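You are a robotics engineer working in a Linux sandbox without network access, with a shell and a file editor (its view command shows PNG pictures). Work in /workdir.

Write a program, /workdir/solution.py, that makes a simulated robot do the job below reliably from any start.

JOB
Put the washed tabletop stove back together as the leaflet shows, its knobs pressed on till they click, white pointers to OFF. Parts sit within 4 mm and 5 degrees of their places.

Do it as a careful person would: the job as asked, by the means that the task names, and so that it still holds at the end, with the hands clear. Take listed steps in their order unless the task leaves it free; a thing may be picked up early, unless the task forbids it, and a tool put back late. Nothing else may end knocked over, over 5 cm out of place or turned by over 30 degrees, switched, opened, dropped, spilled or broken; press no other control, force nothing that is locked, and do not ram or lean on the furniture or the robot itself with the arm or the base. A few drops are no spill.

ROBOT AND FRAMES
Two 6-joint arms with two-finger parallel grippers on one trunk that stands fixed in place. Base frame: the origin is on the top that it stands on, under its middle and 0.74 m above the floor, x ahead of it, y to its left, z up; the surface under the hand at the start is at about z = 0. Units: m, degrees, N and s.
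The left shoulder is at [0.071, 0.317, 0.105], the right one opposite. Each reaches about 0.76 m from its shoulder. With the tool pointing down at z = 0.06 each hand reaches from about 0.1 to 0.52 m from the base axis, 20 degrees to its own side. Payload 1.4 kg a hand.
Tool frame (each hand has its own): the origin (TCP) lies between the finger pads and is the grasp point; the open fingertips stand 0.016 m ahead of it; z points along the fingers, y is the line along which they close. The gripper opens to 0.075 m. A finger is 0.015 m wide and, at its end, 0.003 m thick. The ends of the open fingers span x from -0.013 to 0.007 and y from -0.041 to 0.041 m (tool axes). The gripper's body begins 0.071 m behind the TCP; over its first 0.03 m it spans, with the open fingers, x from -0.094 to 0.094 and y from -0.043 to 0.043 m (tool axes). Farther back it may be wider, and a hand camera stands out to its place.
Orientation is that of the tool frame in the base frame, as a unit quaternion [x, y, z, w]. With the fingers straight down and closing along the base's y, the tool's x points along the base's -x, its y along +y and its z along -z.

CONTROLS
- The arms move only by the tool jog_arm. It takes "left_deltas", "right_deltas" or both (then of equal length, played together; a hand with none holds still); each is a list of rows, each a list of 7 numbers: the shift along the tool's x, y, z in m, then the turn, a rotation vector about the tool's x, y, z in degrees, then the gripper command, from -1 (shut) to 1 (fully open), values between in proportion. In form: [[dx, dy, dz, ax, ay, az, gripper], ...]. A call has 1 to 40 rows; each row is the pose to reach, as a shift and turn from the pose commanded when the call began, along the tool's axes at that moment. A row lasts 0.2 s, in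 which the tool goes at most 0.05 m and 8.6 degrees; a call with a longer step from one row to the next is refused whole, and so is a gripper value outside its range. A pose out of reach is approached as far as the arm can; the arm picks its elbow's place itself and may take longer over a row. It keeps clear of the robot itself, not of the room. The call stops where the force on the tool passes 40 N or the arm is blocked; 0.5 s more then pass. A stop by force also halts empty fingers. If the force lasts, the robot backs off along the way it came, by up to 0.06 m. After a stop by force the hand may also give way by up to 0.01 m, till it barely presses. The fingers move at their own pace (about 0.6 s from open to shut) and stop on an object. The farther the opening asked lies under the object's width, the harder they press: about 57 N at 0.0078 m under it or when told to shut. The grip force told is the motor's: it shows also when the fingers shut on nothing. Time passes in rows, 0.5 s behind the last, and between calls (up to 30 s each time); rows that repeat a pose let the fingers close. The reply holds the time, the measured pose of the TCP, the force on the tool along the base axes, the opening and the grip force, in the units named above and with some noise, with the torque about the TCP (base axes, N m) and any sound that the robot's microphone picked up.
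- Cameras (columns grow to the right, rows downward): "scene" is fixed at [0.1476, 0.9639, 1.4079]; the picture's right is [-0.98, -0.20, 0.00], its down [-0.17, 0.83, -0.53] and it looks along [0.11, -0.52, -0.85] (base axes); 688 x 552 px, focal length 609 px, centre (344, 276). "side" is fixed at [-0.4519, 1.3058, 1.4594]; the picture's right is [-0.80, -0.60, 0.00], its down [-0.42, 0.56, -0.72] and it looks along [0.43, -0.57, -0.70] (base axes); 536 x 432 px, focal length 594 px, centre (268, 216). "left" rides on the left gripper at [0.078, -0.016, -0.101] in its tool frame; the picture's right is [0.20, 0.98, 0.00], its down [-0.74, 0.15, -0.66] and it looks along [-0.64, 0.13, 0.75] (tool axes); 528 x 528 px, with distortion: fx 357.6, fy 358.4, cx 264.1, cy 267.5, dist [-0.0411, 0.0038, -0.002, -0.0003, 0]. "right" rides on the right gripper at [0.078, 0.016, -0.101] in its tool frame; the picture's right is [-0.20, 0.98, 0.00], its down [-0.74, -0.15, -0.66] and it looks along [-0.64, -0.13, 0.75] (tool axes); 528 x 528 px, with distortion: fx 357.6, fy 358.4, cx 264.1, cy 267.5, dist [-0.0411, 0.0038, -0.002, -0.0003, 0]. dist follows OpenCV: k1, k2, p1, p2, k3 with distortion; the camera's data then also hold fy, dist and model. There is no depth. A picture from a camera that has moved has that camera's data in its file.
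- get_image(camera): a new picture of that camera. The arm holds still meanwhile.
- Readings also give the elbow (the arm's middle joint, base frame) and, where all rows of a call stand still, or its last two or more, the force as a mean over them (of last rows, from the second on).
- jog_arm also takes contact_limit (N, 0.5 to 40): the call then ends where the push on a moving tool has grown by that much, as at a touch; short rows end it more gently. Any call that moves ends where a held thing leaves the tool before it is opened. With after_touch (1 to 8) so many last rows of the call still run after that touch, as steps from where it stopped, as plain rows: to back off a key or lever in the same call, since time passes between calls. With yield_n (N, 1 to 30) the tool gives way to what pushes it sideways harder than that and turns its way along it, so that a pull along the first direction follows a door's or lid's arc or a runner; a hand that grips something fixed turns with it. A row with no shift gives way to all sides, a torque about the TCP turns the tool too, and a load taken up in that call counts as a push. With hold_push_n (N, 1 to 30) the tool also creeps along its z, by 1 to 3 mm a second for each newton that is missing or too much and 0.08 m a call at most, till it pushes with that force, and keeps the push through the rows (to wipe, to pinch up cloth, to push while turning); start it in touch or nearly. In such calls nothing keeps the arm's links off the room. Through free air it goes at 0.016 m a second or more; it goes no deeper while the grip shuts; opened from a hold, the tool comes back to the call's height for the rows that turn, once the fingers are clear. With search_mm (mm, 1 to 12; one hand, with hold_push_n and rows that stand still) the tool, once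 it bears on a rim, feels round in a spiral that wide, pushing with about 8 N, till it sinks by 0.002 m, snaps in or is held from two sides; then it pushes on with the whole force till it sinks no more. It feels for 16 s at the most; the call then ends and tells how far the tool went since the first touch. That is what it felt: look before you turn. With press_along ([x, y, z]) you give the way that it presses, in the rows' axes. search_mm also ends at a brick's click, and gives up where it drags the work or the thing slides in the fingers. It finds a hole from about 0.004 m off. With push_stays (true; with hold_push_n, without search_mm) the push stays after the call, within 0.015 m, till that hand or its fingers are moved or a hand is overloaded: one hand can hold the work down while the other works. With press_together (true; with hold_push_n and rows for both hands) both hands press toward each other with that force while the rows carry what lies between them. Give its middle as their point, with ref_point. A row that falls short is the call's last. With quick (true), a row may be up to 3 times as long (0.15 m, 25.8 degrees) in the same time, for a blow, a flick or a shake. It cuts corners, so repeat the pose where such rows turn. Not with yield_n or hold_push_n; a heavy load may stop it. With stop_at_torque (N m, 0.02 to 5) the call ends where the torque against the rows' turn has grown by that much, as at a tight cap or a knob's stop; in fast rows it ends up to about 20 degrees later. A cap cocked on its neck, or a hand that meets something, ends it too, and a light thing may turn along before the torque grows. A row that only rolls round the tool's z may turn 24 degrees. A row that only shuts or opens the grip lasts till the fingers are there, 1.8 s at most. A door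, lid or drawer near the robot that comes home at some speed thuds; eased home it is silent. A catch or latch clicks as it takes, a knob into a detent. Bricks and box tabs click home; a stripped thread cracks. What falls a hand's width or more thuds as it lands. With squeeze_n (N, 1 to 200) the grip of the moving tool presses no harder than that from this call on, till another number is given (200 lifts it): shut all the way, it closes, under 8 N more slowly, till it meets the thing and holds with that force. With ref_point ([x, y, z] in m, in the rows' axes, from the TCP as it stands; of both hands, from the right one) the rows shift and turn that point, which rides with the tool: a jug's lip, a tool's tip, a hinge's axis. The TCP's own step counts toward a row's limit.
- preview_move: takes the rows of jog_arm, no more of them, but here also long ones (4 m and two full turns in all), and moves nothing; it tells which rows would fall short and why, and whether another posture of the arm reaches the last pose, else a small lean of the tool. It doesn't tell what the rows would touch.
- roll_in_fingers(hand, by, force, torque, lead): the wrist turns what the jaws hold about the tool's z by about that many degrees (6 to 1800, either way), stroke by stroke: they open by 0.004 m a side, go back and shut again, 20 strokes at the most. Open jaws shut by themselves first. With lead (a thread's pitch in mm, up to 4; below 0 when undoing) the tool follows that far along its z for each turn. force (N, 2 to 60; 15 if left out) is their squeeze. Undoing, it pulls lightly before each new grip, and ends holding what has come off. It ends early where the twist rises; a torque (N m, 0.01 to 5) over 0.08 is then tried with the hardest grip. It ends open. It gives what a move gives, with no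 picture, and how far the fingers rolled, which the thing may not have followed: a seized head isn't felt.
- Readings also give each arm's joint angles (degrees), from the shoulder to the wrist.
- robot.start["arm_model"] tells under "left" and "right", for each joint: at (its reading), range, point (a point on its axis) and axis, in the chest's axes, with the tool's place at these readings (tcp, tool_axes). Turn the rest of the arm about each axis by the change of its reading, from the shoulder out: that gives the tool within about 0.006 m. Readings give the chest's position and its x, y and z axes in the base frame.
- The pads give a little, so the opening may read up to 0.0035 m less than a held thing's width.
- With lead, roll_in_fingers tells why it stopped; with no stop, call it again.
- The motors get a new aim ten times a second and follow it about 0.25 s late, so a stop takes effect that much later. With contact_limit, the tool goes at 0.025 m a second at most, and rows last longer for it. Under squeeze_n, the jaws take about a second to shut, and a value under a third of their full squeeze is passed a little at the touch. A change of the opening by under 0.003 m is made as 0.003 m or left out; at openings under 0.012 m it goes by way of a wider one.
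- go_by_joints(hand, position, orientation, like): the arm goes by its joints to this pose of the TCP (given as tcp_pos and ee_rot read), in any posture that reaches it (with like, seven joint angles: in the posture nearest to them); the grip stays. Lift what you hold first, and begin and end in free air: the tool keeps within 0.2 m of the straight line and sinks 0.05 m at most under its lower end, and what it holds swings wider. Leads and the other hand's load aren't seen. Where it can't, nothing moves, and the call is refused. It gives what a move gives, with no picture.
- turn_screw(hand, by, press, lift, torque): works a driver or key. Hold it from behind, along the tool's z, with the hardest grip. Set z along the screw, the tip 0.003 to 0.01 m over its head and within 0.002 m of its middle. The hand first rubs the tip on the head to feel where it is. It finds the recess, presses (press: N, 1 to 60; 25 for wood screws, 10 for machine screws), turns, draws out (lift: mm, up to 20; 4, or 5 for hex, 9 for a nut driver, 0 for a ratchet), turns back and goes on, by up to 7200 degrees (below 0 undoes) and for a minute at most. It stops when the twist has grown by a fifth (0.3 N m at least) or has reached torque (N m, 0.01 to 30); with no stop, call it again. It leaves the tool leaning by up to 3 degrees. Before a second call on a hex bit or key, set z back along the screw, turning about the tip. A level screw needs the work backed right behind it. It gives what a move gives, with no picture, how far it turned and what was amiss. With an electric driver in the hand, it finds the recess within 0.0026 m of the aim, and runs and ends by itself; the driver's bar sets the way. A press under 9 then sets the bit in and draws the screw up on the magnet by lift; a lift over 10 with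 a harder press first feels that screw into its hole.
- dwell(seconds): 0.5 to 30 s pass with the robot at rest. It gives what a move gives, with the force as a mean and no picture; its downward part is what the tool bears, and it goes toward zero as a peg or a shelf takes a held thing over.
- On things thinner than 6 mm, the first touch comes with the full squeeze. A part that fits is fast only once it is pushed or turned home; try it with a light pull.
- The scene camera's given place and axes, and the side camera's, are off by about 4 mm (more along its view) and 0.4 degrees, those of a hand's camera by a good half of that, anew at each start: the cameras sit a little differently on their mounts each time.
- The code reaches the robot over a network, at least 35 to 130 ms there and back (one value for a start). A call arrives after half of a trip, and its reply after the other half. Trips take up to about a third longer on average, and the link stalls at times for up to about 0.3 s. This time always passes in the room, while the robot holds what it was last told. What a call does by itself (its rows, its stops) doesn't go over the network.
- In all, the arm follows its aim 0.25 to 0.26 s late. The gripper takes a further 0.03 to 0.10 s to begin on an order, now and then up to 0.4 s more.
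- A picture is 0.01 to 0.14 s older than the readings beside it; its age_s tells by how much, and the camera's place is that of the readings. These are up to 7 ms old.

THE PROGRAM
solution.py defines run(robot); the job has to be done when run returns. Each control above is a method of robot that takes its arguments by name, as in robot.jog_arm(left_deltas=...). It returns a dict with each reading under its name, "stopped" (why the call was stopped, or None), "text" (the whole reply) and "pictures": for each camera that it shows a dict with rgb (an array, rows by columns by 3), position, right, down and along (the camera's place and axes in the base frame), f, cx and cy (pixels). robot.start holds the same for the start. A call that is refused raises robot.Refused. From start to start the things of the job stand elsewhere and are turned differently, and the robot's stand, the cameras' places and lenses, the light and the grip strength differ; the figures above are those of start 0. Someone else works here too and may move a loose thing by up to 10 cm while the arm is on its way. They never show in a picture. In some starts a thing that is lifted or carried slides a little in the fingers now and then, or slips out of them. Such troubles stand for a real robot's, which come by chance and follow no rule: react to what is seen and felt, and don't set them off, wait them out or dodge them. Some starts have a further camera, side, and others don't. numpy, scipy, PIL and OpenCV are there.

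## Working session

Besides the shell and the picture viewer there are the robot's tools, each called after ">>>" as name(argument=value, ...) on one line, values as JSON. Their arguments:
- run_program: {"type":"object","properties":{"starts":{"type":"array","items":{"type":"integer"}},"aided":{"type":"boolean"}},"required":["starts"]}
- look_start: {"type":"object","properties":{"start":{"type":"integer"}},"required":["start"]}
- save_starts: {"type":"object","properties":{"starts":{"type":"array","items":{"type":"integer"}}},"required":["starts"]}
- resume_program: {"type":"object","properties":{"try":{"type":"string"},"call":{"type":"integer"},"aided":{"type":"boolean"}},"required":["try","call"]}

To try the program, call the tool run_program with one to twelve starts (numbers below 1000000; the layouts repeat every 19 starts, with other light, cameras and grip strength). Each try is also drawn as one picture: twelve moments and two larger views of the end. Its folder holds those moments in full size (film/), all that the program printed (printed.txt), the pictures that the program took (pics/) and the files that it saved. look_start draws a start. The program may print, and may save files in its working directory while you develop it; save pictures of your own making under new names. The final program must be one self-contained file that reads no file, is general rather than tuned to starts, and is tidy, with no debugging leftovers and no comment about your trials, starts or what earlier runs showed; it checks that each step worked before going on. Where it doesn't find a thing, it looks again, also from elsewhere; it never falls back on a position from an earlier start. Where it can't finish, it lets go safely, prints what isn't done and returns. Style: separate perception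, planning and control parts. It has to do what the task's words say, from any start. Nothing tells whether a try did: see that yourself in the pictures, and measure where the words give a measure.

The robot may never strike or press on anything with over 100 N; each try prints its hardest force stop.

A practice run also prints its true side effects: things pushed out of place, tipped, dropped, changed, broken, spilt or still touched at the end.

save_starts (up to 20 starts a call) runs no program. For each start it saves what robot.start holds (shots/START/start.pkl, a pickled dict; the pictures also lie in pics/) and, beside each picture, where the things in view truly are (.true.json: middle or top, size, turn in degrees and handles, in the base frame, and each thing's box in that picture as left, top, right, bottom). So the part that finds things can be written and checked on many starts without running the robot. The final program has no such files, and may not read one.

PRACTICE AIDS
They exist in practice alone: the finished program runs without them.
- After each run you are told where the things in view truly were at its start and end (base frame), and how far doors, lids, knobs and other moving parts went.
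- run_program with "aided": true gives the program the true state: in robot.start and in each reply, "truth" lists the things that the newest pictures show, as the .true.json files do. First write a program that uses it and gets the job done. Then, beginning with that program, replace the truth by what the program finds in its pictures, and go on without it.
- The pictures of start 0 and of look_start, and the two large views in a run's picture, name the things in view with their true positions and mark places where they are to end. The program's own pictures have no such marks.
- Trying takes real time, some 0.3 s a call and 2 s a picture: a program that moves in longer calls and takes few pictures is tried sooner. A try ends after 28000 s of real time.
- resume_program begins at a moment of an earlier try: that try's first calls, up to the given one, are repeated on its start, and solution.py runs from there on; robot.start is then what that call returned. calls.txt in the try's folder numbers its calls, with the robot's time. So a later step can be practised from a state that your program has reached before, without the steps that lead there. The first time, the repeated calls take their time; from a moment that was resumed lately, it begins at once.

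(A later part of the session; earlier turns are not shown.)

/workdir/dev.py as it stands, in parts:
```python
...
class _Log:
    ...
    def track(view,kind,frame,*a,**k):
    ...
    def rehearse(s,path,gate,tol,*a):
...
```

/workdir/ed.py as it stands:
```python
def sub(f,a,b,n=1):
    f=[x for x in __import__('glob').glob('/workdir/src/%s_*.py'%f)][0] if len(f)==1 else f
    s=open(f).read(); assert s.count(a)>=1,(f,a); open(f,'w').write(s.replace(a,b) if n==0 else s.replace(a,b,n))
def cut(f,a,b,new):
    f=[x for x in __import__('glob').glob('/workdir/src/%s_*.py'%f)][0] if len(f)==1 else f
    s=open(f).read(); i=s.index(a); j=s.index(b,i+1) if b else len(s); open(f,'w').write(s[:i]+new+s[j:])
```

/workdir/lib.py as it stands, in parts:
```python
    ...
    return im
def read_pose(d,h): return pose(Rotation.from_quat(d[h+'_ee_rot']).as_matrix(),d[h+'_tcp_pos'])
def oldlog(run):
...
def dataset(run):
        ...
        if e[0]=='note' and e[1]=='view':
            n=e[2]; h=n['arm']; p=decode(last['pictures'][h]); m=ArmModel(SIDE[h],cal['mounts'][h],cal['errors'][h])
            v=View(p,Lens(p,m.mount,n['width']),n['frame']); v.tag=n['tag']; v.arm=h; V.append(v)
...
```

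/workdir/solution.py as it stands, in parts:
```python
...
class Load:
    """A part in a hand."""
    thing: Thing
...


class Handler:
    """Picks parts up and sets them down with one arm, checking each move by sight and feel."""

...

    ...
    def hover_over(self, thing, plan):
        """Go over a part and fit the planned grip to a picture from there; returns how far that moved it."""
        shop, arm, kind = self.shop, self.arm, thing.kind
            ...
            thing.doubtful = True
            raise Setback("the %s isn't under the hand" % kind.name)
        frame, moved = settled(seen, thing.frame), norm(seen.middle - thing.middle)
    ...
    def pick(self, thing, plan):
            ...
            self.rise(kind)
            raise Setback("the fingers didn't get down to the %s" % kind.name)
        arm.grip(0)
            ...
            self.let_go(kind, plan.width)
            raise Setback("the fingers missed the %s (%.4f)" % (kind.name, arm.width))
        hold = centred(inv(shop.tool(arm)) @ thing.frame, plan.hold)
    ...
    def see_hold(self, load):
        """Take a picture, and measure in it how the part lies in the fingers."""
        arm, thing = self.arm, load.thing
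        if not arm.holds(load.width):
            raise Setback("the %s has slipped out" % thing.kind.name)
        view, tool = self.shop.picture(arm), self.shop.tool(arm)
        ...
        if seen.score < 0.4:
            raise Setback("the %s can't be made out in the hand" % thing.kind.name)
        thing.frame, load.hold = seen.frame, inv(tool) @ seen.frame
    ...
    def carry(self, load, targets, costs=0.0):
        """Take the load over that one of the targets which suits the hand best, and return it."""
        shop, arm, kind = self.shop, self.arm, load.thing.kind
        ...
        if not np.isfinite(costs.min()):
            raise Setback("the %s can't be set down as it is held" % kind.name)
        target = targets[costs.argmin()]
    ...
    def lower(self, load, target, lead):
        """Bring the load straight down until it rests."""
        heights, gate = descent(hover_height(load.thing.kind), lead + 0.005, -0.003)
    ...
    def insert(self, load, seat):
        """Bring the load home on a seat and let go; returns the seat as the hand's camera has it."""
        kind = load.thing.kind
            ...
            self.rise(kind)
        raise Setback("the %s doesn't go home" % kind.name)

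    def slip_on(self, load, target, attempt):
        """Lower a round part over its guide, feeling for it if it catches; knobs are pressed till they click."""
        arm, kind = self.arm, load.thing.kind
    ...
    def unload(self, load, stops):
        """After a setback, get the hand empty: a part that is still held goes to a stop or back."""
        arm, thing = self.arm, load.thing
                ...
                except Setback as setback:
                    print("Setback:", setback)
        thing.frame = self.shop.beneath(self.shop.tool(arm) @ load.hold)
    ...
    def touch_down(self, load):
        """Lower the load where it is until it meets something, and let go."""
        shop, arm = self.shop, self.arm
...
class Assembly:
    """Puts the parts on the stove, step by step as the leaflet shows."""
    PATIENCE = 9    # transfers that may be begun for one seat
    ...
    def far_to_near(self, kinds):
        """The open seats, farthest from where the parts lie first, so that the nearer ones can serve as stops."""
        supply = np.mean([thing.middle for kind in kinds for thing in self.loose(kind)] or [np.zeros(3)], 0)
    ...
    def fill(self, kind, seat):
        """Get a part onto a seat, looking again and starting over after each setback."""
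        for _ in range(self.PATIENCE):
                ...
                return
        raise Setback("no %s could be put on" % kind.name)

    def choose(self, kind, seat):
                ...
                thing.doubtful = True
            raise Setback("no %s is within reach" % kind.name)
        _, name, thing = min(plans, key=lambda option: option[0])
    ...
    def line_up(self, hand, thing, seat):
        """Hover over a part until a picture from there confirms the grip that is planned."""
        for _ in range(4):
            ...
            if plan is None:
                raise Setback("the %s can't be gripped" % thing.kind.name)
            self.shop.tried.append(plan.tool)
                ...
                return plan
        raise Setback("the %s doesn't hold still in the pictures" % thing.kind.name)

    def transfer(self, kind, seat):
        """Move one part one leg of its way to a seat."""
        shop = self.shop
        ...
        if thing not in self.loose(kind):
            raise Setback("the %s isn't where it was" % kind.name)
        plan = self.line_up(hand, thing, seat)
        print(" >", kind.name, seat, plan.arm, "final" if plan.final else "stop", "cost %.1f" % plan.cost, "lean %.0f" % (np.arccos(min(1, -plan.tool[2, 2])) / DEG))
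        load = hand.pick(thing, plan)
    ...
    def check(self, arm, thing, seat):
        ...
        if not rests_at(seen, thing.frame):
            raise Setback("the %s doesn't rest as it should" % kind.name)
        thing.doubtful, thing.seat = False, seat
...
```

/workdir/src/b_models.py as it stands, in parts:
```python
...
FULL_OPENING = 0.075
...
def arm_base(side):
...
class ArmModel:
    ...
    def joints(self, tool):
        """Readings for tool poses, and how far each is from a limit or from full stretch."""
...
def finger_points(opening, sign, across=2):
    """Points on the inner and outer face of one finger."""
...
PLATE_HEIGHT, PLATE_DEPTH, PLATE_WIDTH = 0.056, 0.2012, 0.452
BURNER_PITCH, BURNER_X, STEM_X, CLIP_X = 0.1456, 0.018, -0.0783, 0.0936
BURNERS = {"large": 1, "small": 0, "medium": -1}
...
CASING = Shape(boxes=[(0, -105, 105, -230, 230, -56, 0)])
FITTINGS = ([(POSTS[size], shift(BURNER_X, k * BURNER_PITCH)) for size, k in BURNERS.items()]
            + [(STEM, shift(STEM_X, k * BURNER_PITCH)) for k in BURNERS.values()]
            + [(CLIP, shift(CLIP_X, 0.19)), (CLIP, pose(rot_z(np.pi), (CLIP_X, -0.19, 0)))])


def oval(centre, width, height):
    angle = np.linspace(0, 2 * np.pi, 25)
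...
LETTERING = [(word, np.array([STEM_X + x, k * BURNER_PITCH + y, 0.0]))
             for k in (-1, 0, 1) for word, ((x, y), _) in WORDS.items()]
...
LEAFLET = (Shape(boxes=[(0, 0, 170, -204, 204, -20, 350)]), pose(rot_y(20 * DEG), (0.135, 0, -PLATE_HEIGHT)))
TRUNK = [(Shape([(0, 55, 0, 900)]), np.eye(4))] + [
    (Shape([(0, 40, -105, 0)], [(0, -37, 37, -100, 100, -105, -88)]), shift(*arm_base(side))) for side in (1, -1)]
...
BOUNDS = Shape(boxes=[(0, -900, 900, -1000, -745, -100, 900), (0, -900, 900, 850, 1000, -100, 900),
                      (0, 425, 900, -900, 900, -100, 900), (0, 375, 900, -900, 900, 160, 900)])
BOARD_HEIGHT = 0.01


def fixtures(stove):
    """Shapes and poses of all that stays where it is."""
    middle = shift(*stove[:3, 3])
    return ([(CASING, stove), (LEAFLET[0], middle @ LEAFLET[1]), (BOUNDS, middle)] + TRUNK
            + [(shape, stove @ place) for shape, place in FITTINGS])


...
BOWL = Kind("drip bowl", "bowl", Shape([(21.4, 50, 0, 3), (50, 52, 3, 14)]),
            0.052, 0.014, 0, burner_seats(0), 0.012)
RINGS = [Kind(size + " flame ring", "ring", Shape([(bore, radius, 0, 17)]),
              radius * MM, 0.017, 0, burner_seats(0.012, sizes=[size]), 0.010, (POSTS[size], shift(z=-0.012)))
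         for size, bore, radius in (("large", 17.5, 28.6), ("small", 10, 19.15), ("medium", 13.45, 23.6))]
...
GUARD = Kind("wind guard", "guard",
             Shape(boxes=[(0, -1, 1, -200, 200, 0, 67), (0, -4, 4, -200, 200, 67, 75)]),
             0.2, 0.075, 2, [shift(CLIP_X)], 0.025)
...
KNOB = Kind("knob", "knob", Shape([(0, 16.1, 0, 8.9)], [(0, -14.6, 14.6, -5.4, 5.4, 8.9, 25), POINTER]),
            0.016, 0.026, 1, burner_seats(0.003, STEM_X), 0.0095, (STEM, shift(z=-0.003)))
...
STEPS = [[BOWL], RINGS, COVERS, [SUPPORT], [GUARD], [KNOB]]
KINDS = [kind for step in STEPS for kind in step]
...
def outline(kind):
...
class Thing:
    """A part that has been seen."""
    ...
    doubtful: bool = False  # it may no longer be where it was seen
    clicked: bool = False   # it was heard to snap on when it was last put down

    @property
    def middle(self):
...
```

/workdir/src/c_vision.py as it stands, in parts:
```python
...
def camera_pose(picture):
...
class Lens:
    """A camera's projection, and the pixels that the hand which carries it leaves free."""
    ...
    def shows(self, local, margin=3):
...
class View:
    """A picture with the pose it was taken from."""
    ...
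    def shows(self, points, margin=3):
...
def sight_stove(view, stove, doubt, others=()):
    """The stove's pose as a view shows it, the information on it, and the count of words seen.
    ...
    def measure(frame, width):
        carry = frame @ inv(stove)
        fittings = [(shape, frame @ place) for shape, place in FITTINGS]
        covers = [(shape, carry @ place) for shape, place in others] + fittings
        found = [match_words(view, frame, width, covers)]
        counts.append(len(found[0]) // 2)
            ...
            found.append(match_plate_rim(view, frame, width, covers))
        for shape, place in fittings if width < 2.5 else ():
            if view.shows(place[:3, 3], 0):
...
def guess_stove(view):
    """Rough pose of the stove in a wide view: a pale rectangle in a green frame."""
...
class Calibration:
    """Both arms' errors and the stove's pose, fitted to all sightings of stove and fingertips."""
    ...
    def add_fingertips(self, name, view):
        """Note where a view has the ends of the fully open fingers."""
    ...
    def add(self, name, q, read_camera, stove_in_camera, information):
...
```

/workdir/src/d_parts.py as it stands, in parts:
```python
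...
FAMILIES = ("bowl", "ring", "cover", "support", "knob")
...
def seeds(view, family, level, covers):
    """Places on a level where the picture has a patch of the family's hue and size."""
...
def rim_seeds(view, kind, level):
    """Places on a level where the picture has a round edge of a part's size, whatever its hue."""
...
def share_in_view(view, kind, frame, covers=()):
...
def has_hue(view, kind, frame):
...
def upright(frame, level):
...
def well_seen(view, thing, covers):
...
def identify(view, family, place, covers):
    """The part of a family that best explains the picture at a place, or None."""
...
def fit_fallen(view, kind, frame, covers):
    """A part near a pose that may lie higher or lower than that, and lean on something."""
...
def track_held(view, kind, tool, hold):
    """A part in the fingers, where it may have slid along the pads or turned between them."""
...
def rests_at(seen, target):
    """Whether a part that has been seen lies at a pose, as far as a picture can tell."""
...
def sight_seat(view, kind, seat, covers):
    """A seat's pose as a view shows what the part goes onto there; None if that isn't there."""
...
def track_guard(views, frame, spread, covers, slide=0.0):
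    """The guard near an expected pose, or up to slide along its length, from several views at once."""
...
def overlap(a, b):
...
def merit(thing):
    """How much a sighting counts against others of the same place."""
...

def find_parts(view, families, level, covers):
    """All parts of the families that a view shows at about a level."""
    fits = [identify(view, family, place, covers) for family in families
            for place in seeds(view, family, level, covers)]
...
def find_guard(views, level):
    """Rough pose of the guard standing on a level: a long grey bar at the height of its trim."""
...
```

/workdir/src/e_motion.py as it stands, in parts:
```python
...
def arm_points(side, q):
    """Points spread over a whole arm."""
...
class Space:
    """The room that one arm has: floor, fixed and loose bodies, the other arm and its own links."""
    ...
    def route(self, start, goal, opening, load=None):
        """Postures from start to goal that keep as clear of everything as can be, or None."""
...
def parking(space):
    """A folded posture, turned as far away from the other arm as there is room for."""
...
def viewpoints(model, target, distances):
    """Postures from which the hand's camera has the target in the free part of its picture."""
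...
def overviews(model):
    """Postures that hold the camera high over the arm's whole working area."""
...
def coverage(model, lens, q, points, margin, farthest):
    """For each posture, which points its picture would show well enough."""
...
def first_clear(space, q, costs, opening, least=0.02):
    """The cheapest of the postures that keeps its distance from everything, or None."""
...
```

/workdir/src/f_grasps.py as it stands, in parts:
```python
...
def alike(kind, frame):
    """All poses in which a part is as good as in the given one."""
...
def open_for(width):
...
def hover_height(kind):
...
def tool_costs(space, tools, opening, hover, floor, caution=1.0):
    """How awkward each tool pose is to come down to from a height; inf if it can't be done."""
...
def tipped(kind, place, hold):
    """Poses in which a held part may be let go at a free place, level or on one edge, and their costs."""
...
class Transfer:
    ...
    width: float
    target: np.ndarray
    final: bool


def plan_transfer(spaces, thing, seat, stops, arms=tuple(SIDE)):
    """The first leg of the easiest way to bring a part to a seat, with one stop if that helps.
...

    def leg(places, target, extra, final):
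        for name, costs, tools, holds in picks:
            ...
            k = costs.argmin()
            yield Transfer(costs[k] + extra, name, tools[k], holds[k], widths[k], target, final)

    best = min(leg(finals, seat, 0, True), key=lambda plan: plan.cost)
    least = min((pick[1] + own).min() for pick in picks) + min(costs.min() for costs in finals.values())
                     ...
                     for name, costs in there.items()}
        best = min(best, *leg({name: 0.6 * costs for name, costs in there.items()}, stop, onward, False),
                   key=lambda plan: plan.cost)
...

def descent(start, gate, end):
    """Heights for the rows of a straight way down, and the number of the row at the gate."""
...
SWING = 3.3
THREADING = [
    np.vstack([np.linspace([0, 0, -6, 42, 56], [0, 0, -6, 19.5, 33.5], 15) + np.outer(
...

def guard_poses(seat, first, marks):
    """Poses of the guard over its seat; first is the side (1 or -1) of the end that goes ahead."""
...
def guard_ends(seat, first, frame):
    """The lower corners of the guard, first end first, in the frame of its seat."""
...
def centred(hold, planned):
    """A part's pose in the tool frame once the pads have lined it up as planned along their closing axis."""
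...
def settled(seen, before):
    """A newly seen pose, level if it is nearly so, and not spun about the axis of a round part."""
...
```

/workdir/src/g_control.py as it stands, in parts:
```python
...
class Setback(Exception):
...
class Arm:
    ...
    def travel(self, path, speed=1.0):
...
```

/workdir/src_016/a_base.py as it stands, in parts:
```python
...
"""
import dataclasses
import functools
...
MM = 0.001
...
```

```bash
cd /workdir; cat > /tmp/e1.py <<'EOF'
from ed import *
sub('b','''    return ([(CASING, stove), (LEAFLET[0], middle @ LEAFLET[1]), (BOUNDS, middle)] + TRUNK
            + [(shape, stove @ place) for shape, place in FITTINGS])
''','''    return [(CASING, stove), (LEAFLET[0], middle @ LEAFLET[1]), (BOUNDS, middle)] + TRUNK


def fittings(stove):
    return [(shape, stove @ place) for shape, place in FITTINGS]
''')
sub('b','''    """Shapes and poses of all that stays where it is."""''','''    """Shapes and poses of the large things that stay where they are."""''')
sub('b','''    clicked: bool = False   # it was heard to snap on when it was last put down
''','')
sub('c','''        fittings = [(shape, frame @ place) for shape, place in FITTINGS]
        covers = [(shape, carry @ place) for shape, place in others] + fittings
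''','''        covers = [(shape, carry @ place) for shape, place in others] + fittings(frame)
''')
sub('c','for shape, place in fittings if width < 2.5 else ():','for shape, place in fittings(frame) if width < 2.5 else ():')
cut('f','THREADING = [','def guard_poses','''FIRST_END_IN = np.vstack([
    np.linspace([0, 0, -6, 42, 56], [0, 0, -6, 19.5, 33.5], 15) + np.outer((-1) ** np.arange(15), [SWING, SWING, 0, 0, 0]),
    [[0, 0, -6, 13, 33], [0, 0, 3, 13, 34]]])
SECOND_END_IN = np.vstack([
    np.linspace([0, 0, 3, 14, 38], [0, 0, 3, 10, 19.5], 13) + np.outer((-1) ** np.arange(13), [0, SWING, 0, 0, 0]),
    [[0, 0, 2, 6, 12], [0, 0, 0, 1, 3], [0, 0, 0, -4, -4]]])


''')
EOF
python3 /tmp/e1.py
cat > src/h_task.py <<'EOF'


# ======================================================================
# Task
# ======================================================================
class Workshop:
    """The robot together with what it knows of the table: moving about, and looking."""
    DRIFT = 0.0012      # how far a calibrated camera may be from where it is believed to be

    def __init__(self, robot):
        self.robot = robot
        self.arms = {name: Arm(robot, name) for name in SIDE}
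        self.samples = robot.start["pictures"]
        self.mounts = {name: inv(read_pose(robot.start, name)) @ camera_pose(self.samples[name]) for name in SIDE}
        self.calibration = self.uncalibrated(self.samples["scene"])
        self.things = []
        self.floor = 0.095
        self.parked = set()
        self.unseen = {}
        self.tried = []

    def uncalibrated(self, picture):
        """A calibration that knows only roughly where a fixed camera's picture has the stove."""
        return Calibration(self.mounts, guess_stove(View(picture, Lens(picture), camera_pose(picture))))

    @property
    def stove(self):
        return self.calibration.stove

    def model(self, arm):
        return self.calibration.arms[arm.name]

    def tool(self, arm):
        return self.model(arm).tool(arm.q)

    def other(self, arm):
        return self.arms["left" if arm.name == "right" else "right"]

    def lens(self, arm):
        return Lens(self.samples[arm.name], self.model(arm).mount, arm.width)

    def bodies(self, without=None):
        return fixtures(self.stove) + fittings(self.stove) + self.covers(without)

    def covers(self, without=None):
        return [(thing.kind.shape, thing.frame) for thing in self.things if thing is not without]

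    def space(self, arm, without=None, alone=False):
        """The room that an arm has; if it is to be alone, with the other arm taken as parked."""
        other = self.other(arm)
        q = parking(self.space(other)) if alone and other.name not in self.parked else other.q
        return Space(self.model(arm), self.bodies(without), arm_points(other.side, q), self.floor, self.tried)

    def nearest_arm(self, point):
        return min(self.arms.values(), key=lambda arm: norm(point - arm_base(arm.side)))

    def on_stove(self, point):
        return (abs(apply(inv(self.stove), point))[:2] < [PLATE_DEPTH / 2 + 0.005, PLATE_WIDTH / 2 + 0.005]).all()

    def beneath(self, frame):
        """Where a part would lie if it fell straight down."""
        return upright(frame, PLATE_HEIGHT if self.on_stove(frame[:3, 3]) else TABLE_LEVEL)

    # ------------------------------------------------------------------ moving
    def park(self, arm):
        if arm.name not in self.parked:
            self.drive(arm, parking(self.space(arm)))
            self.parked.add(arm.name)

    def park_both(self):
        for arm in sorted(self.arms.values(), key=lambda arm: abs(self.tool(arm)[1, 3])):
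            self.park(arm)

    def move(self, arm, goal, load=None, without=None):
        """Take an arm through free air to a posture, the other arm out of its way first."""
        self.park(self.other(arm))
        self.drive(arm, goal, load, without)

    def drive(self, arm, goal, load=None, without=None):
        self.parked.discard(arm.name)
        if not arm.aim_known:
            arm.rezero()
        path = self.space(arm, without).route(arm.q, goal, arm.width, load)
        if path is None:
            raise Setback("no way was found for the %s arm" % arm.name)
        arm.travel(path, 1.0 if load is None else 0.6)

    def postures(self, arm, tools):
        path, room = self.model(arm).joints(tools)
        if room.min() < -DEG:
            raise Setback("a move is out of the %s arm's reach" % arm.name)
        return path

    def line(self, arm, tool, heights):
        """Postures with the tool at these heights above a pose."""
        return self.postures(arm, pose(pos=np.outer(heights, UP)) @ tool)

    def lift(self, arm, height):
        """Raise the hand straight up by a height, or as far as the arm can."""
        path, room = self.model(arm).joints(pose(pos=np.outer(np.linspace(0, height, 8)[1:], UP)) @ self.tool(arm))
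        path = path[np.minimum.accumulate(room) > -DEG]
        if len(path):
            arm.follow(np.vstack([arm.q, path]))

    # ------------------------------------------------------------------ looking
    def picture(self, arm, doubt=None, fewest=np.inf):
        """A view from the hand's camera.

        With a doubt, its pose is set right by the stove in it; if that shows at least the fewest
        words, the calibration learns from it.
        """
        picture = self.robot.get_image(camera=arm.name)["pictures"][arm.name]
        read_camera = camera_pose(picture)
        view = View(picture, self.lens(arm), self.model(arm).camera(arm.q, read_camera))
        if doubt:
            if arm.width > FULL_OPENING - 0.0005:
                self.calibration.add_fingertips(arm.name, view)
            seen, information, words = sight_stove(view, self.stove, doubt, self.covers())
            stove_in_camera = inv(view.frame) @ seen
            if words >= fewest:
                self.calibration.add(arm.name, arm.q, read_camera, stove_in_camera, information)
            view.frame = self.stove @ inv(stove_in_camera)
        return view

    def calibrate(self, arm, count=8):
        """Look at the stove's lettering from postures as unlike each other as can be."""
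        used = []
        for _ in range(2 * count):
            sightings = len(self.calibration.sightings[arm.name])
            if sightings >= count:
                break
            model, words = self.model(arm), apply(self.stove, [place for _, place in LETTERING])
            targets = apply(self.stove, [[STEM_X + 0.02, k * BURNER_PITCH / 2, 0] for k in range(-2, 3)])
            q = np.vstack([viewpoints(model, target, [0.2, 0.25, 0.3]) for target in targets])
            seen = coverage(model, self.lens(arm), q, words, 25, 0.4).sum(1)
            weights = [1, 1, 1, 1, 1, 0.4]
            novelty = np.min([norm((q - old) * weights) for old in used], 0) if used else 0.2 * seen
            posture = first_clear(self.space(arm, alone=True), q,
                                  np.where(seen >= 5, -novelty - 0.03 * seen, np.inf), arm.width)
            if posture is None:
                break
            used.append(posture)
            self.move(arm, posture)
            self.picture(arm, 0.02 if sightings < 2 else 0.008 if sightings < 5 else 0.005, 5 if sightings < 2 else 4)
        if len(self.calibration.sightings[arm.name]) < 3:
            raise Setback("the %s hand's camera doesn't find the stove" % arm.name)

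    def look_at(self, arm, target, distance=0.18, earlier=(), plane=None, alone=True):
        """A steep view of a point from about a distance, and from elsewhere than the earlier views.

        With a plane, the camera keeps near that pose's yz plane. If the arm isn't to be alone,
        the other one stays where it is.
        """
        model = self.model(arm)
        q = viewpoints(model, target, [0.18, 0.21, 0.24, 0.28, 0.33])
        eyes = (model.tool(q) @ model.mount)[:, :3, 3]
        costs = (4 * abs(norm(target - eyes) - distance) + abs(np.arccos(unit(eyes - target)[:, 2]) - 0.45)
                 + 0.2 * abs(q[:, 5]) + sum(np.clip(1 - norm(eyes - view.eye) / 0.1, 0, 1) for view in earlier))
        if plane is not None:
            costs += 8 * abs(apply(inv(plane), eyes)[:, 0])
        posture = first_clear(self.space(arm, alone=alone), q, costs, FULL_OPENING, 0.015)
        if posture is None:
            raise Setback("the %s arm can't get a look at a place" % arm.name)
        arm.open_wide()
        (self.move if alone else self.drive)(arm, posture)
        return self.picture(arm, self.DRIFT if target[2] > PLATE_HEIGHT and self.on_stove(target) else None, 4)

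    def table_points(self, arm):
        """Places beside the stove that the arm can reach."""
        x, y = (grid.ravel() for grid in np.meshgrid(np.arange(-0.27, 0.31, 0.03), np.arange(0.25, 0.68, 0.03)))
        points = np.c_[x + self.stove[0, 3], y * arm.side + self.stove[1, 3], 0 * x + BOARD_HEIGHT]
        reach = norm((points - arm_base(arm.side))[:, :2])
        return points[(reach > 0.07) & (reach < 0.69)]

    def sweep(self, arm, most):
        """Views over the table on an arm's side, of those places first that have been shown least."""
        points, q = self.table_points(arm), overviews(self.model(arm))
        worth = self.unseen.get(arm.name, np.ones(1))
        worth = self.unseen[arm.name] = np.resize(worth, len(points)) / worth.max()
        shown = coverage(self.model(arm), self.lens(arm), q, points, 35, 0.45)
        for _ in range(most):
            gain = shown @ worth
            posture = first_clear(self.space(arm, alone=True), q, np.where(gain > 0, -gain, np.inf), arm.width)
            if posture is None or (worth > 0.1).mean() < 0.03:
                return
            chosen = norm(q - posture).argmin()
            worth[shown[chosen]] *= 0.15
            shown[chosen] = False
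            self.move(arm, posture)
            yield self.picture(arm)

    # ------------------------------------------------------------------ keeping track of the parts
    def lacking(self, kinds):
        return [kind for kind in kinds if sum(thing.kind is kind for thing in self.things) < len(kind.seats)]

    def has_room(self, thing):
        """Whether a part could really be there, clear of stove, leaflet, walls and robot."""
        least = 0.4 * min(thing.kind.radius, 0.02)
        return all(shape.distance(apply(inv(frame), [thing.middle]))[0] > (0 if shape is CASING else least)
                   for shape, frame in fixtures(self.stove))

    def is_gone(self, view, thing):
        covers, ray = self.bodies(thing), thing.middle - view.eye
        if norm(ray) > 0.33 or -unit(ray)[2] < 0.6 or share_in_view(view, thing.kind, thing.frame, covers) < 0.85:
            return False
        again = track(view, thing.kind, thing.frame, [0.005] * 3 + [0.05] * 3, covers, 8)
        return again.score < 0.5 or not has_hue(view, thing.kind, again.frame)

    def take_stock(self, view):
        """Bring the list of the parts that lie beside the stove up to date with a view."""
        screens = [(CASING, self.stove)] + [(thing.kind.shape, thing.frame) for thing in self.things
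                                            if thing.kind is GUARD or self.on_stove(thing.middle)]
        found = [thing for thing in find_parts(view, TABLE_LEVEL, screens) if self.has_room(thing)]
        for old in list(self.things):
            lying = old.kind is not GUARD and not self.on_stove(old.middle)
            if lying and not any(overlap(old, new) for new in found) and self.is_gone(view, old):
                self.things.remove(old)
        for new in found:
            rivals = [old for old in self.things if old.seat is None and overlap(old, new)]
            if all(old.doubtful or merit(new) > merit(old) - 0.08 for old in rivals):
                self.things = [old for old in self.things if old not in rivals] + [new]

    def spot(self, view, kind, last=None):
        """Look in a view for an unlisted part of a kind, lying anyhow; last is where it may have fallen."""
        others = [thing for thing in self.things if not thing.doubtful]
        covers = fixtures(self.stove) + fittings(self.stove) + [(other.kind.shape, other.frame) for other in others]
        starts = [] if last is None else [last]
        for level in (TABLE_LEVEL, PLATE_HEIGHT + 0.008):
            places = np.vstack([seeds(view, kind.family, level, covers[:2]), rim_seeds(view, kind, level)])
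            starts += [shift(*place) for place in places if self.on_stove(place) == (level > PLATE_HEIGHT)
                       and (last is None or norm(place - last[:3, 3]) < 0.14)]
        fits = [fit_fallen(view, kind, start, covers) for start in starts]
        fits = [thing for thing in fits if well_seen(view, thing, covers) and self.has_room(thing)
                and not any(mistakable(view, thing, other) for other in others)]
        if fits:
            self.things.append(max(fits, key=lambda thing: thing.score))

    def survey(self, kinds, views_per_arm, closely=False):
        """Look over the table on both sides until parts of all the kinds are known."""
        for arm in sorted(self.arms.values(), key=lambda arm: arm.name in self.parked):
            views = []
            for view in self.sweep(arm, views_per_arm):
                self.take_stock(view)
                views.append(view)
                for kind in self.lacking(kinds) if closely else ():
                    self.spot(view, kind)
                if not self.lacking(kinds):
                    return
            guard = find_guard(views, BOARD_HEIGHT) if self.lacking([GUARD]) else None
            if guard is not None:
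                self.things.append(Thing(GUARD, guard))
            if not self.lacking(kinds):
                return

    def search(self, kind):
        """Look for a missing part: round the stove, then on it, then round it more closely."""
        self.survey([kind], 6)
        if kind is GUARD:
            return
        for y in BURNERS.values():
            if self.lacking([kind]):
                target = apply(self.stove, [0, y * BURNER_PITCH, 0.01])
                self.spot(self.look_at(self.nearest_arm(target), target, 0.26), kind)
        if self.lacking([kind]):
            self.survey([kind], 6, closely=True)

    def locate(self, thing, arm):
        """Look closely where a part is believed to be, and round there; returns it as found, or None."""
        if thing.kind is GUARD:
            return self.locate_guard(thing, arm)
        thing.doubtful, views, found = True, [], []
        kin = [other for other in self.things if other.kind is thing.kind and other is not thing]
        for distance in (0.16 + 1.1 * thing.kind.radius, 0.3):
            views.append(self.look_at(arm, thing.middle, distance, views))
            for examine in (self.take_stock, functools.partial(self.spot, kind=thing.kind, last=thing.frame)):
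                if not found:
                    examine(views[-1])
                    found = [new for new in self.things if new.kind is thing.kind and new is not thing
                             and not any(norm(new.middle - other.middle) < new.kind.radius for other in kin)]
            if found:
                break
        if thing in self.things:
            self.things.remove(thing)
        return min(found, key=lambda new: norm(new.middle - thing.middle), default=None)

    def locate_guard(self, thing, arm):
        views = [self.look_at(arm, apply(thing.frame, [0, y, GUARD.height])) for y in (-0.2, 0.2)]
        seen = track_guard(views, thing.frame, [0.004, 0.005, 0.002, 0.005, 0.03, 0.02], self.bodies(thing), 0.08)
        print("   guard", seen.frame[:3, 3] * 1e3, seen.score)
        self.things.remove(thing)
        if seen.score < 0.45:
            return None
        self.things.append(seen)
        return seen

    def rests(self, thing, views):
        """Whether a part rests at its pose. The given views are tried first, and new ones are added to them."""
        kind, bodies, tries = thing.kind, self.bodies(thing), []
        if kind is GUARD:
            return self.guard_rests(thing)
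        waiting = [view for view in views if norm(view.eye - thing.middle) < 0.3 and view.shows(thing.middle, 0)]
        for _ in range(len(waiting) + 2):
            if not waiting:
                waiting = [self.look_at(self.nearest_arm(thing.middle), thing.middle, 0.16 + kind.radius, tries)]
                views += waiting
            tries.append(waiting.pop())
            seen = track(tries[-1], kind, thing.frame, [0.003] * 3 + [0.1] * 3, bodies, 8)
            print("   rests", round(seen.score, 2), show(inv(thing.frame) @ seen.frame))
            if rests_at(seen, thing.frame):
                return True
        return False

    def guard_rests(self, thing):
        """Whether the guard stands at its pose; if it doesn't, it is listed where it is seen."""
        views, bodies = [], self.bodies(thing)
        for _ in range(2):
            views += [self.look_at(arm, apply(self.stove, CLIP_VIEW * [1, arm.side, 1]), earlier=views)
                      for arm in sorted(self.arms.values(), key=lambda arm: arm.name in self.parked)]
            seen = track_guard(views, thing.frame, [0.005, 0.003, 0.005, 0.04, 0.05, 0.03], bodies)
            home = track_guard(views, thing.frame, [0.001, 0.002, 0.001, 0.003, 0.02, 0.004], bodies)
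            seen = home if home.score > seen.score - 0.06 else seen
            print("   rests", round(seen.score, 2), show(inv(thing.frame) @ seen.frame))
            if rests_at(seen, thing.frame):
                return True
        thing.frame = seen.frame
        return False
EOF
cat > src/i_job.py <<'EOF'


@dataclasses.dataclass
class Load:
    """A part in a hand."""
    thing: Thing
    hold: np.ndarray        # its pose in the tool frame
    width: float
    origin: np.ndarray      # where it was taken from


class Handler:
    """Picks parts up and sets them down with one arm, checking each move by sight and feel."""

    def __init__(self, shop, arm):
        self.shop, self.arm = shop, arm

    def rise(self, kind):
        self.shop.lift(self.arm, hover_height(kind))

    def let_go(self, kind, width):
        self.arm.grip(open_for(width))
        self.rise(kind)

    def hover_over(self, thing, plan):
        """Go over a part and fit the planned grip to a picture from there; returns how far that moved it."""
        shop, arm, kind = self.shop, self.arm, thing.kind
        arm.open_wide()
        shop.move(arm, shop.postures(arm, shift(z=hover_height(kind)) @ plan.tool))
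        spread = [0.005, 0.001, 0.003, 0.003, 0.03, 0.02] if kind is GUARD else [0.005] * 3 + [0.04] * 3
        seen = track(shop.picture(arm), kind, thing.frame, spread, shop.bodies(thing), 12)
        print("   under", round(seen.score, 2), show(inv(thing.frame) @ seen.frame))
        if seen.score < 0.45:
            thing.doubtful = True
            raise Setback("the %s isn't under the hand" % kind.name)
        frame, moved = settled(seen, thing.frame), norm(seen.middle - thing.middle)
        plan.tool, thing.frame = frame @ inv(thing.frame) @ plan.tool, frame
        return moved

    def pick(self, thing, plan):
        shop, arm, kind = self.shop, self.arm, thing.kind
        tip = apply(inv(thing.frame) @ plan.tool, finger_points(plan.width, 1))[:, 2].min()
        heights, gate = descent(hover_height(kind), kind.height - tip + 0.005, 0)
        arm.grip(open_for(plan.width))
        rows = arm.rehearse(shop.line(arm, plan.tool, heights), gate, 0.0015)
        thing.doubtful = True
        trouble = arm.run(np.vstack([rows, rows[-1]]))
        short = (inv(plan.tool) @ shop.tool(arm))[:3, 3]
        print("   reach", short * 1e3)
        if trouble or norm(short) > 0.006:
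            self.rise(kind)
            raise Setback("the fingers didn't get down to the %s" % kind.name)
        arm.grip(0)
        print("   width", arm.width)
        if not arm.holds(plan.width):
            self.let_go(kind, plan.width)
            raise Setback("the fingers missed the %s" % kind.name)
        hold = centred(inv(shop.tool(arm)) @ thing.frame, plan.hold)
        return Load(thing, hold, plan.width, thing.frame)

    def feel_hold(self, load):
        if not self.arm.holds(load.width):
            raise Setback("the %s has slipped" % load.thing.kind.name)

    def see_hold(self, load):
        """Take a picture, and measure in it how the part lies in the fingers."""
        self.feel_hold(load)
        view, tool, thing = self.shop.picture(self.arm), self.shop.tool(self.arm), load.thing
        seen = track_held(view, thing.kind, tool, load.hold)
        print("   hold", round(seen.score, 2), show(inv(tool @ load.hold) @ seen.frame))
        if seen.score < 0.4:
            raise Setback("the %s can't be made out in the hand" % thing.kind.name)
        thing.frame, load.hold = seen.frame, inv(tool) @ seen.frame
        return view

    def carry(self, load, targets, costs=0.0):
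        """Take the load over that one of the targets which suits the hand best, and return it."""
        shop, arm, kind = self.shop, self.arm, load.thing.kind
        costs = costs + tool_costs(shop.space(arm, load.thing, alone=True), targets @ inv(load.hold),
                                   open_for(load.width), hover_height(kind), 0, caution=0)
        if not np.isfinite(costs.min()):
            raise Setback("the %s can't be set down as it is held" % kind.name)
        target = targets[costs.argmin()]
        hover = shop.postures(arm, shift(z=hover_height(kind)) @ target @ inv(load.hold))
        shop.move(arm, hover, apply(load.hold, outline(kind)), load.thing)
        return target

    def lower(self, load, target, lead):
        """Bring the load straight down until it rests."""
        heights, gate = descent(hover_height(load.thing.kind), lead + 0.005, -0.003)
        rows = self.arm.rehearse(self.shop.line(self.arm, target @ inv(load.hold), heights), gate, 0.0006)
        self.arm.must(self.arm.run(np.vstack([rows, rows[-1]])))

    def height_over(self, load, target):
        print("   down", show(inv(target) @ self.shop.tool(self.arm) @ load.hold))
        return (self.shop.tool(self.arm) @ load.hold - target)[2, 3]

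    def put(self, load, place, guided):
        """Bring the load to a seat, over what guides it there, or to a free place; returns its pose at rest."""
        return self.insert(load, place) if guided else self.set_down(load, place)

    def set_down(self, load, place, look=True):
        target = self.carry(load, *tipped(load.thing.kind, place, load.hold))
        if look:
            self.see_hold(load)
        self.lower(load, target, 0.002)
        self.let_go(load.thing.kind, load.width)
        return place

    def insert(self, load, seat):
        """Bring the load home on a seat and let go; returns the seat as the hand's camera has it."""
        kind = load.thing.kind
        for attempt in range(8 if kind is GUARD else 4):
            target = self.carry(load, alike(kind, seat))
            view = self.see_hold(load)
            if kind is GUARD:
                load.hold, target = load.hold @ inv(target) @ seat, seat
                home = self.thread(load, seat)
            else:
                target = self.sighted(view, kind, target)
                home = self.slip_on(load, target, attempt)
            if home:
                self.let_go(kind, load.width)
                return target
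            self.rise(kind)
        raise Setback("the %s doesn't go home" % kind.name)

    def sighted(self, view, kind, seat):
        """A seat's pose as a view has the stove, and what the part goes onto there."""
        shop = self.shop
        drifted = sight_stove(view, shop.stove, shop.DRIFT, shop.covers())[0] @ inv(shop.stove) @ seat
        seen = sight_seat(view, kind, drifted, shop.bodies()) if kind.guide else None
        print("   seat", (drifted - seat)[:3, 3] * 1e3, None if seen is None else (seen - seat)[:3, 3] * 1e3)
        return drifted if seen is None else seen

    def slip_on(self, load, target, attempt):
        """Lower a round part over its guide, feeling for it if it catches; knobs are pressed till they click."""
        arm, kind = self.arm, load.thing.kind
        arm.clicked = False
        self.lower(load, target, kind.lead)
        down = -self.shop.tool(arm)[2, :3]
        if self.height_over(load, target) > kind.lead / 2:
            arm.feel_round(down, 0.003 + 0.001 * attempt)
        if self.height_over(load, target) > kind.lead / 2:
            return False
        for force in (22, 30) if kind is KNOB else ():
            if not arm.clicked:
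                arm.press(down, force)
        return arm.clicked or kind is not KNOB

    def thread(self, load, seat):
        """Work the guard into its clips one end after the other, with the other hand watching the first end."""
        shop, arm, helper = self.shop, self.arm, self.shop.other(self.arm)
        first = helper.side
        shop.look_at(helper, apply(shop.stove, CLIP_VIEW * [1, first, 1]), plane=seat, alone=False)
        if not self.watch(load, 0.05):
            return False
        arm.weave(shop.postures(arm, guard_poses(seat, first, FIRST_END_IN) @ inv(load.hold)), 9)
        if not self.watch(load):
            return False
        print("   ends", guard_ends(seat, first, load.thing.frame).ravel() * 1e3)
        across, _, height = guard_ends(seat, first, load.thing.frame)[0]
        if abs(across) > 0.005 or height > 0.021:
            return False
        marks = SECOND_END_IN + [across / MM, 0, 0, 0, 0]
        arm.weave(shop.postures(arm, guard_poses(seat, first, marks) @ inv(load.hold)), 7)
        if not self.watch(load):
            return False
        across, _, height = guard_ends(seat, first, load.thing.frame).T
        print("   ends", guard_ends(seat, first, load.thing.frame).ravel() * 1e3)
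        return abs(across).max() < 0.005 and height.max() < 0.012

    def watch(self, load, slide=0.0):
        """Measure with both hands' cameras where the held guard is; False if they can't make it out."""
        shop, arm, thing = self.shop, self.arm, load.thing
        self.feel_hold(load)
        thing.frame = shop.tool(arm) @ load.hold
        views = [shop.picture(looker, shop.DRIFT) for looker in shop.arms.values()]
        seen = track_guard(views, thing.frame, [0.003, 0.005, 0.004, 0.05, 0.02, 0.015], shop.bodies(thing), slide)
        print("   both", round(seen.score, 2), show(inv(thing.frame) @ seen.frame))
        if seen.score < 0.42:
            return False
        thing.frame, load.hold = seen.frame, inv(shop.tool(arm)) @ seen.frame
        return True

    def unload(self, load, stops):
        """After a setback, get the hand empty: a part that is still held goes to a stop or back."""
        arm, thing = self.arm, load.thing
        ways = [functools.partial(self.put, load, *stop) for stop in stops[:1]]
        ways += [functools.partial(self.set_down, load, load.origin, look) for look in (True, False)]
        for way in ways + [functools.partial(self.touch_down, load)]:
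            if arm.holds(load.width, 0.02):
                with going_on():
                    self.rise(thing.kind)
                    thing.frame = way()
                    return
        thing.frame = self.shop.beneath(self.shop.tool(arm) @ load.hold)
        self.let_go(thing.kind, load.width)

    def touch_down(self, load):
        """Lower the load where it is until it meets something, and let go."""
        shop, arm = self.shop, self.arm
        frame = shop.tool(arm) @ load.hold
        drop = apply(frame, outline(load.thing.kind))[:, 2].min() - shop.beneath(frame)[2, 3]
        arm.run(shop.line(arm, shop.tool(arm), np.linspace(0, -drop, 12)), contact_limit=10)
        frame = shop.tool(arm) @ load.hold
        self.let_go(load.thing.kind, load.width)
        return frame


class Assembly:
    """Puts the parts on the stove, step by step as the leaflet shows."""
    PATIENCE = 12   # transfers that may be begun for one seat

    def __init__(self, robot):
        self.shop = Workshop(robot)
        self.hands = {name: Handler(self.shop, arm) for name, arm in self.shop.arms.items()}
        self.spots, self.holders = [], []

    def prepare(self):
        """Find the stove and calibrate the arms on it, then look for the parts."""
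        shop = self.shop
        for camera in 2 * [name for name in shop.samples if name not in SIDE]:
            with going_on():
                shop.park_both()
                for arm in shop.arms.values():
                    shop.calibrate(arm)
                break
            with going_on():
                shop.park_both()
            shop.calibration = shop.uncalibrated(shop.robot.get_image(camera=camera)["pictures"][camera])
        else:
            raise Setback("the stove wasn't found")
        with going_on():
            shop.survey(KINDS, 8)
        shop.floor = 0.06
        self.spots = board_spots(shop.things)
        self.holders = [dataclasses.replace(thing) for thing in self.loose(GUARD)]

    def build(self, steps=STEPS):
        for kinds in steps:
            for kind, seat in self.far_to_near(kinds):
                self.fill(kind, seat)

    def inspect(self):
        """Look over the parts that lie on top; one that isn't on its seat counts as loose again."""
        views = []
        for thing in sorted(self.shop.things, key=lambda thing: thing.middle[1]):
            if thing.seat is not None and thing.kind not in [BOWL] + RINGS and not self.shop.rests(thing, views):
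                thing.seat, thing.doubtful = None, True

    def finish(self):
        """Take the hands clear, and tell what is left undone."""
        for _ in range(2):
            with going_on():
                self.shop.park_both()
        missing = [kind.name for kind, _ in self.open_seats(KINDS)]
        print("Not put on: %s." % ", ".join(missing) if missing else "The stove is back together.")

    def open_seats(self, kinds):
        taken = [(thing.kind, thing.seat) for thing in self.shop.things]
        return [(kind, k) for kind in kinds for k in range(len(kind.seats)) if (kind, k) not in taken]

    def loose(self, kind):
        return [thing for thing in self.shop.things if thing.kind is kind and thing.seat is None]

    def far_to_near(self, kinds):
        """The open seats, farthest from where the parts lie first, so that the nearer ones can serve as stops."""
        supply = np.mean([thing.middle for kind in kinds for thing in self.loose(kind)] or [np.zeros(3)], 0)
        return sorted(self.open_seats(kinds), key=lambda seat: -norm(
            (self.shop.stove @ seat[0].seats[seat[1]])[:3, 3] - supply))

    def stops(self, thing, seat):
        """Where a part may be set down on its way, and whether it goes over a guide there."""
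        shop, kind = self.shop, thing.kind
        if kind is GUARD:
            return []
        if kind.is_wide:
            places = [shop.stove @ kind.seats[k] for _, k in self.open_seats([kind]) if k != seat]
        else:
            places = [shop.stove @ pose(rot_z(yaw * DEG), (-0.066, y * BURNER_PITCH, 0))
                      for y in (-0.5, 0.5) for yaw in range(0, 360, 45 if kind is KNOB else 360)]
        others = [other for other in shop.things if other.seat is None and other is not thing]
        stops = [(place, kind.is_wide) for place in places
                 if not any(overlap(other, Thing(kind, place)) for other in others)]
        spots = free_spots(self.spots, kind, others + self.holders + [thing])
        return stops + [(place, False) for place in spots]

    def plan(self, thing, seat, arms=tuple(SIDE)):
        spaces = {name: self.shop.space(arm, thing, alone=True) for name, arm in self.shop.arms.items()}
        return plan_transfer(spaces, thing, self.shop.stove @ thing.kind.seats[seat], self.stops(thing, seat), arms)

    def fill(self, kind, seat):
        """Get a part onto a seat, looking again and starting over after each setback."""
        for _ in range(self.PATIENCE):
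            with going_on():
                self.transfer(kind, seat)
            if (kind, seat) not in self.open_seats([kind]):
                return
        raise Setback("no %s could be put on" % kind.name)

    def choose(self, kind, seat):
        """The part to move next and the hand for it; what lies on the stove or on other parts goes first."""
        shop = self.shop
        for thing in self.loose(kind):
            if thing.doubtful and thing in shop.things:
                shop.locate(thing, shop.nearest_arm(thing.middle))
        if shop.lacking([kind]):
            shop.search(kind)
        things = [thing for thing in self.loose(kind) if shop.on_stove(thing.middle)] or self.loose(kind)
        plans = [(plan.cost - 200 * thing.middle[2], plan.arm, thing)
                 for thing in things for plan in [self.plan(thing, seat)] if plan]
        if not plans:
            for thing in things:
                thing.doubtful = True
            raise Setback("no %s is within reach" % kind.name)
        _, name, thing = min(plans, key=lambda option: option[0])
        return thing, self.hands[name]

    def line_up(self, hand, thing, seat):
        """Hover over a part until a picture from there confirms the grip that is planned."""
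        for _ in range(4):
            plan = self.plan(thing, seat, [hand.arm.name])
            if plan is None:
                raise Setback("the %s can't be gripped" % thing.kind.name)
            self.shop.tried.append(plan.tool)
            if hand.hover_over(thing, plan) < 0.008:
                return plan
        raise Setback("the %s doesn't hold still in the pictures" % thing.kind.name)

    def transfer(self, kind, seat):
        """Move one part one leg of its way to a seat."""
        shop = self.shop
        thing, hand = self.choose(kind, seat)
        if not shop.on_stove(thing.middle):
            thing = shop.locate(thing, hand.arm)
        if thing is None:
            raise Setback("the %s isn't where it was" % kind.name)
        plan = self.line_up(hand, thing, seat)
        print(" >", kind.name, seat, plan.arm, "final" if plan.final else "stop", "cost %.1f" % plan.cost, "lean %.0f" % (np.arccos(min(1, -plan.tool[2, 2])) / DEG))
        load = hand.pick(thing, plan)
        shop.tried.pop()
        try:
            hand.rise(kind)
            hand.see_hold(load)
            thing.frame = hand.put(load, plan.target, plan.guided)
        except Setback as setback:
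            print("Setback:", setback)
            shop.tried.append(shop.tool(hand.arm))
            hand.unload(load, self.stops(thing, seat))
            return
        hand.arm.open_wide()
        if not shop.rests(thing, [] if kind is GUARD else [shop.picture(hand.arm)]):
            raise Setback("the %s doesn't rest as it should" % kind.name)
        thing.doubtful = False
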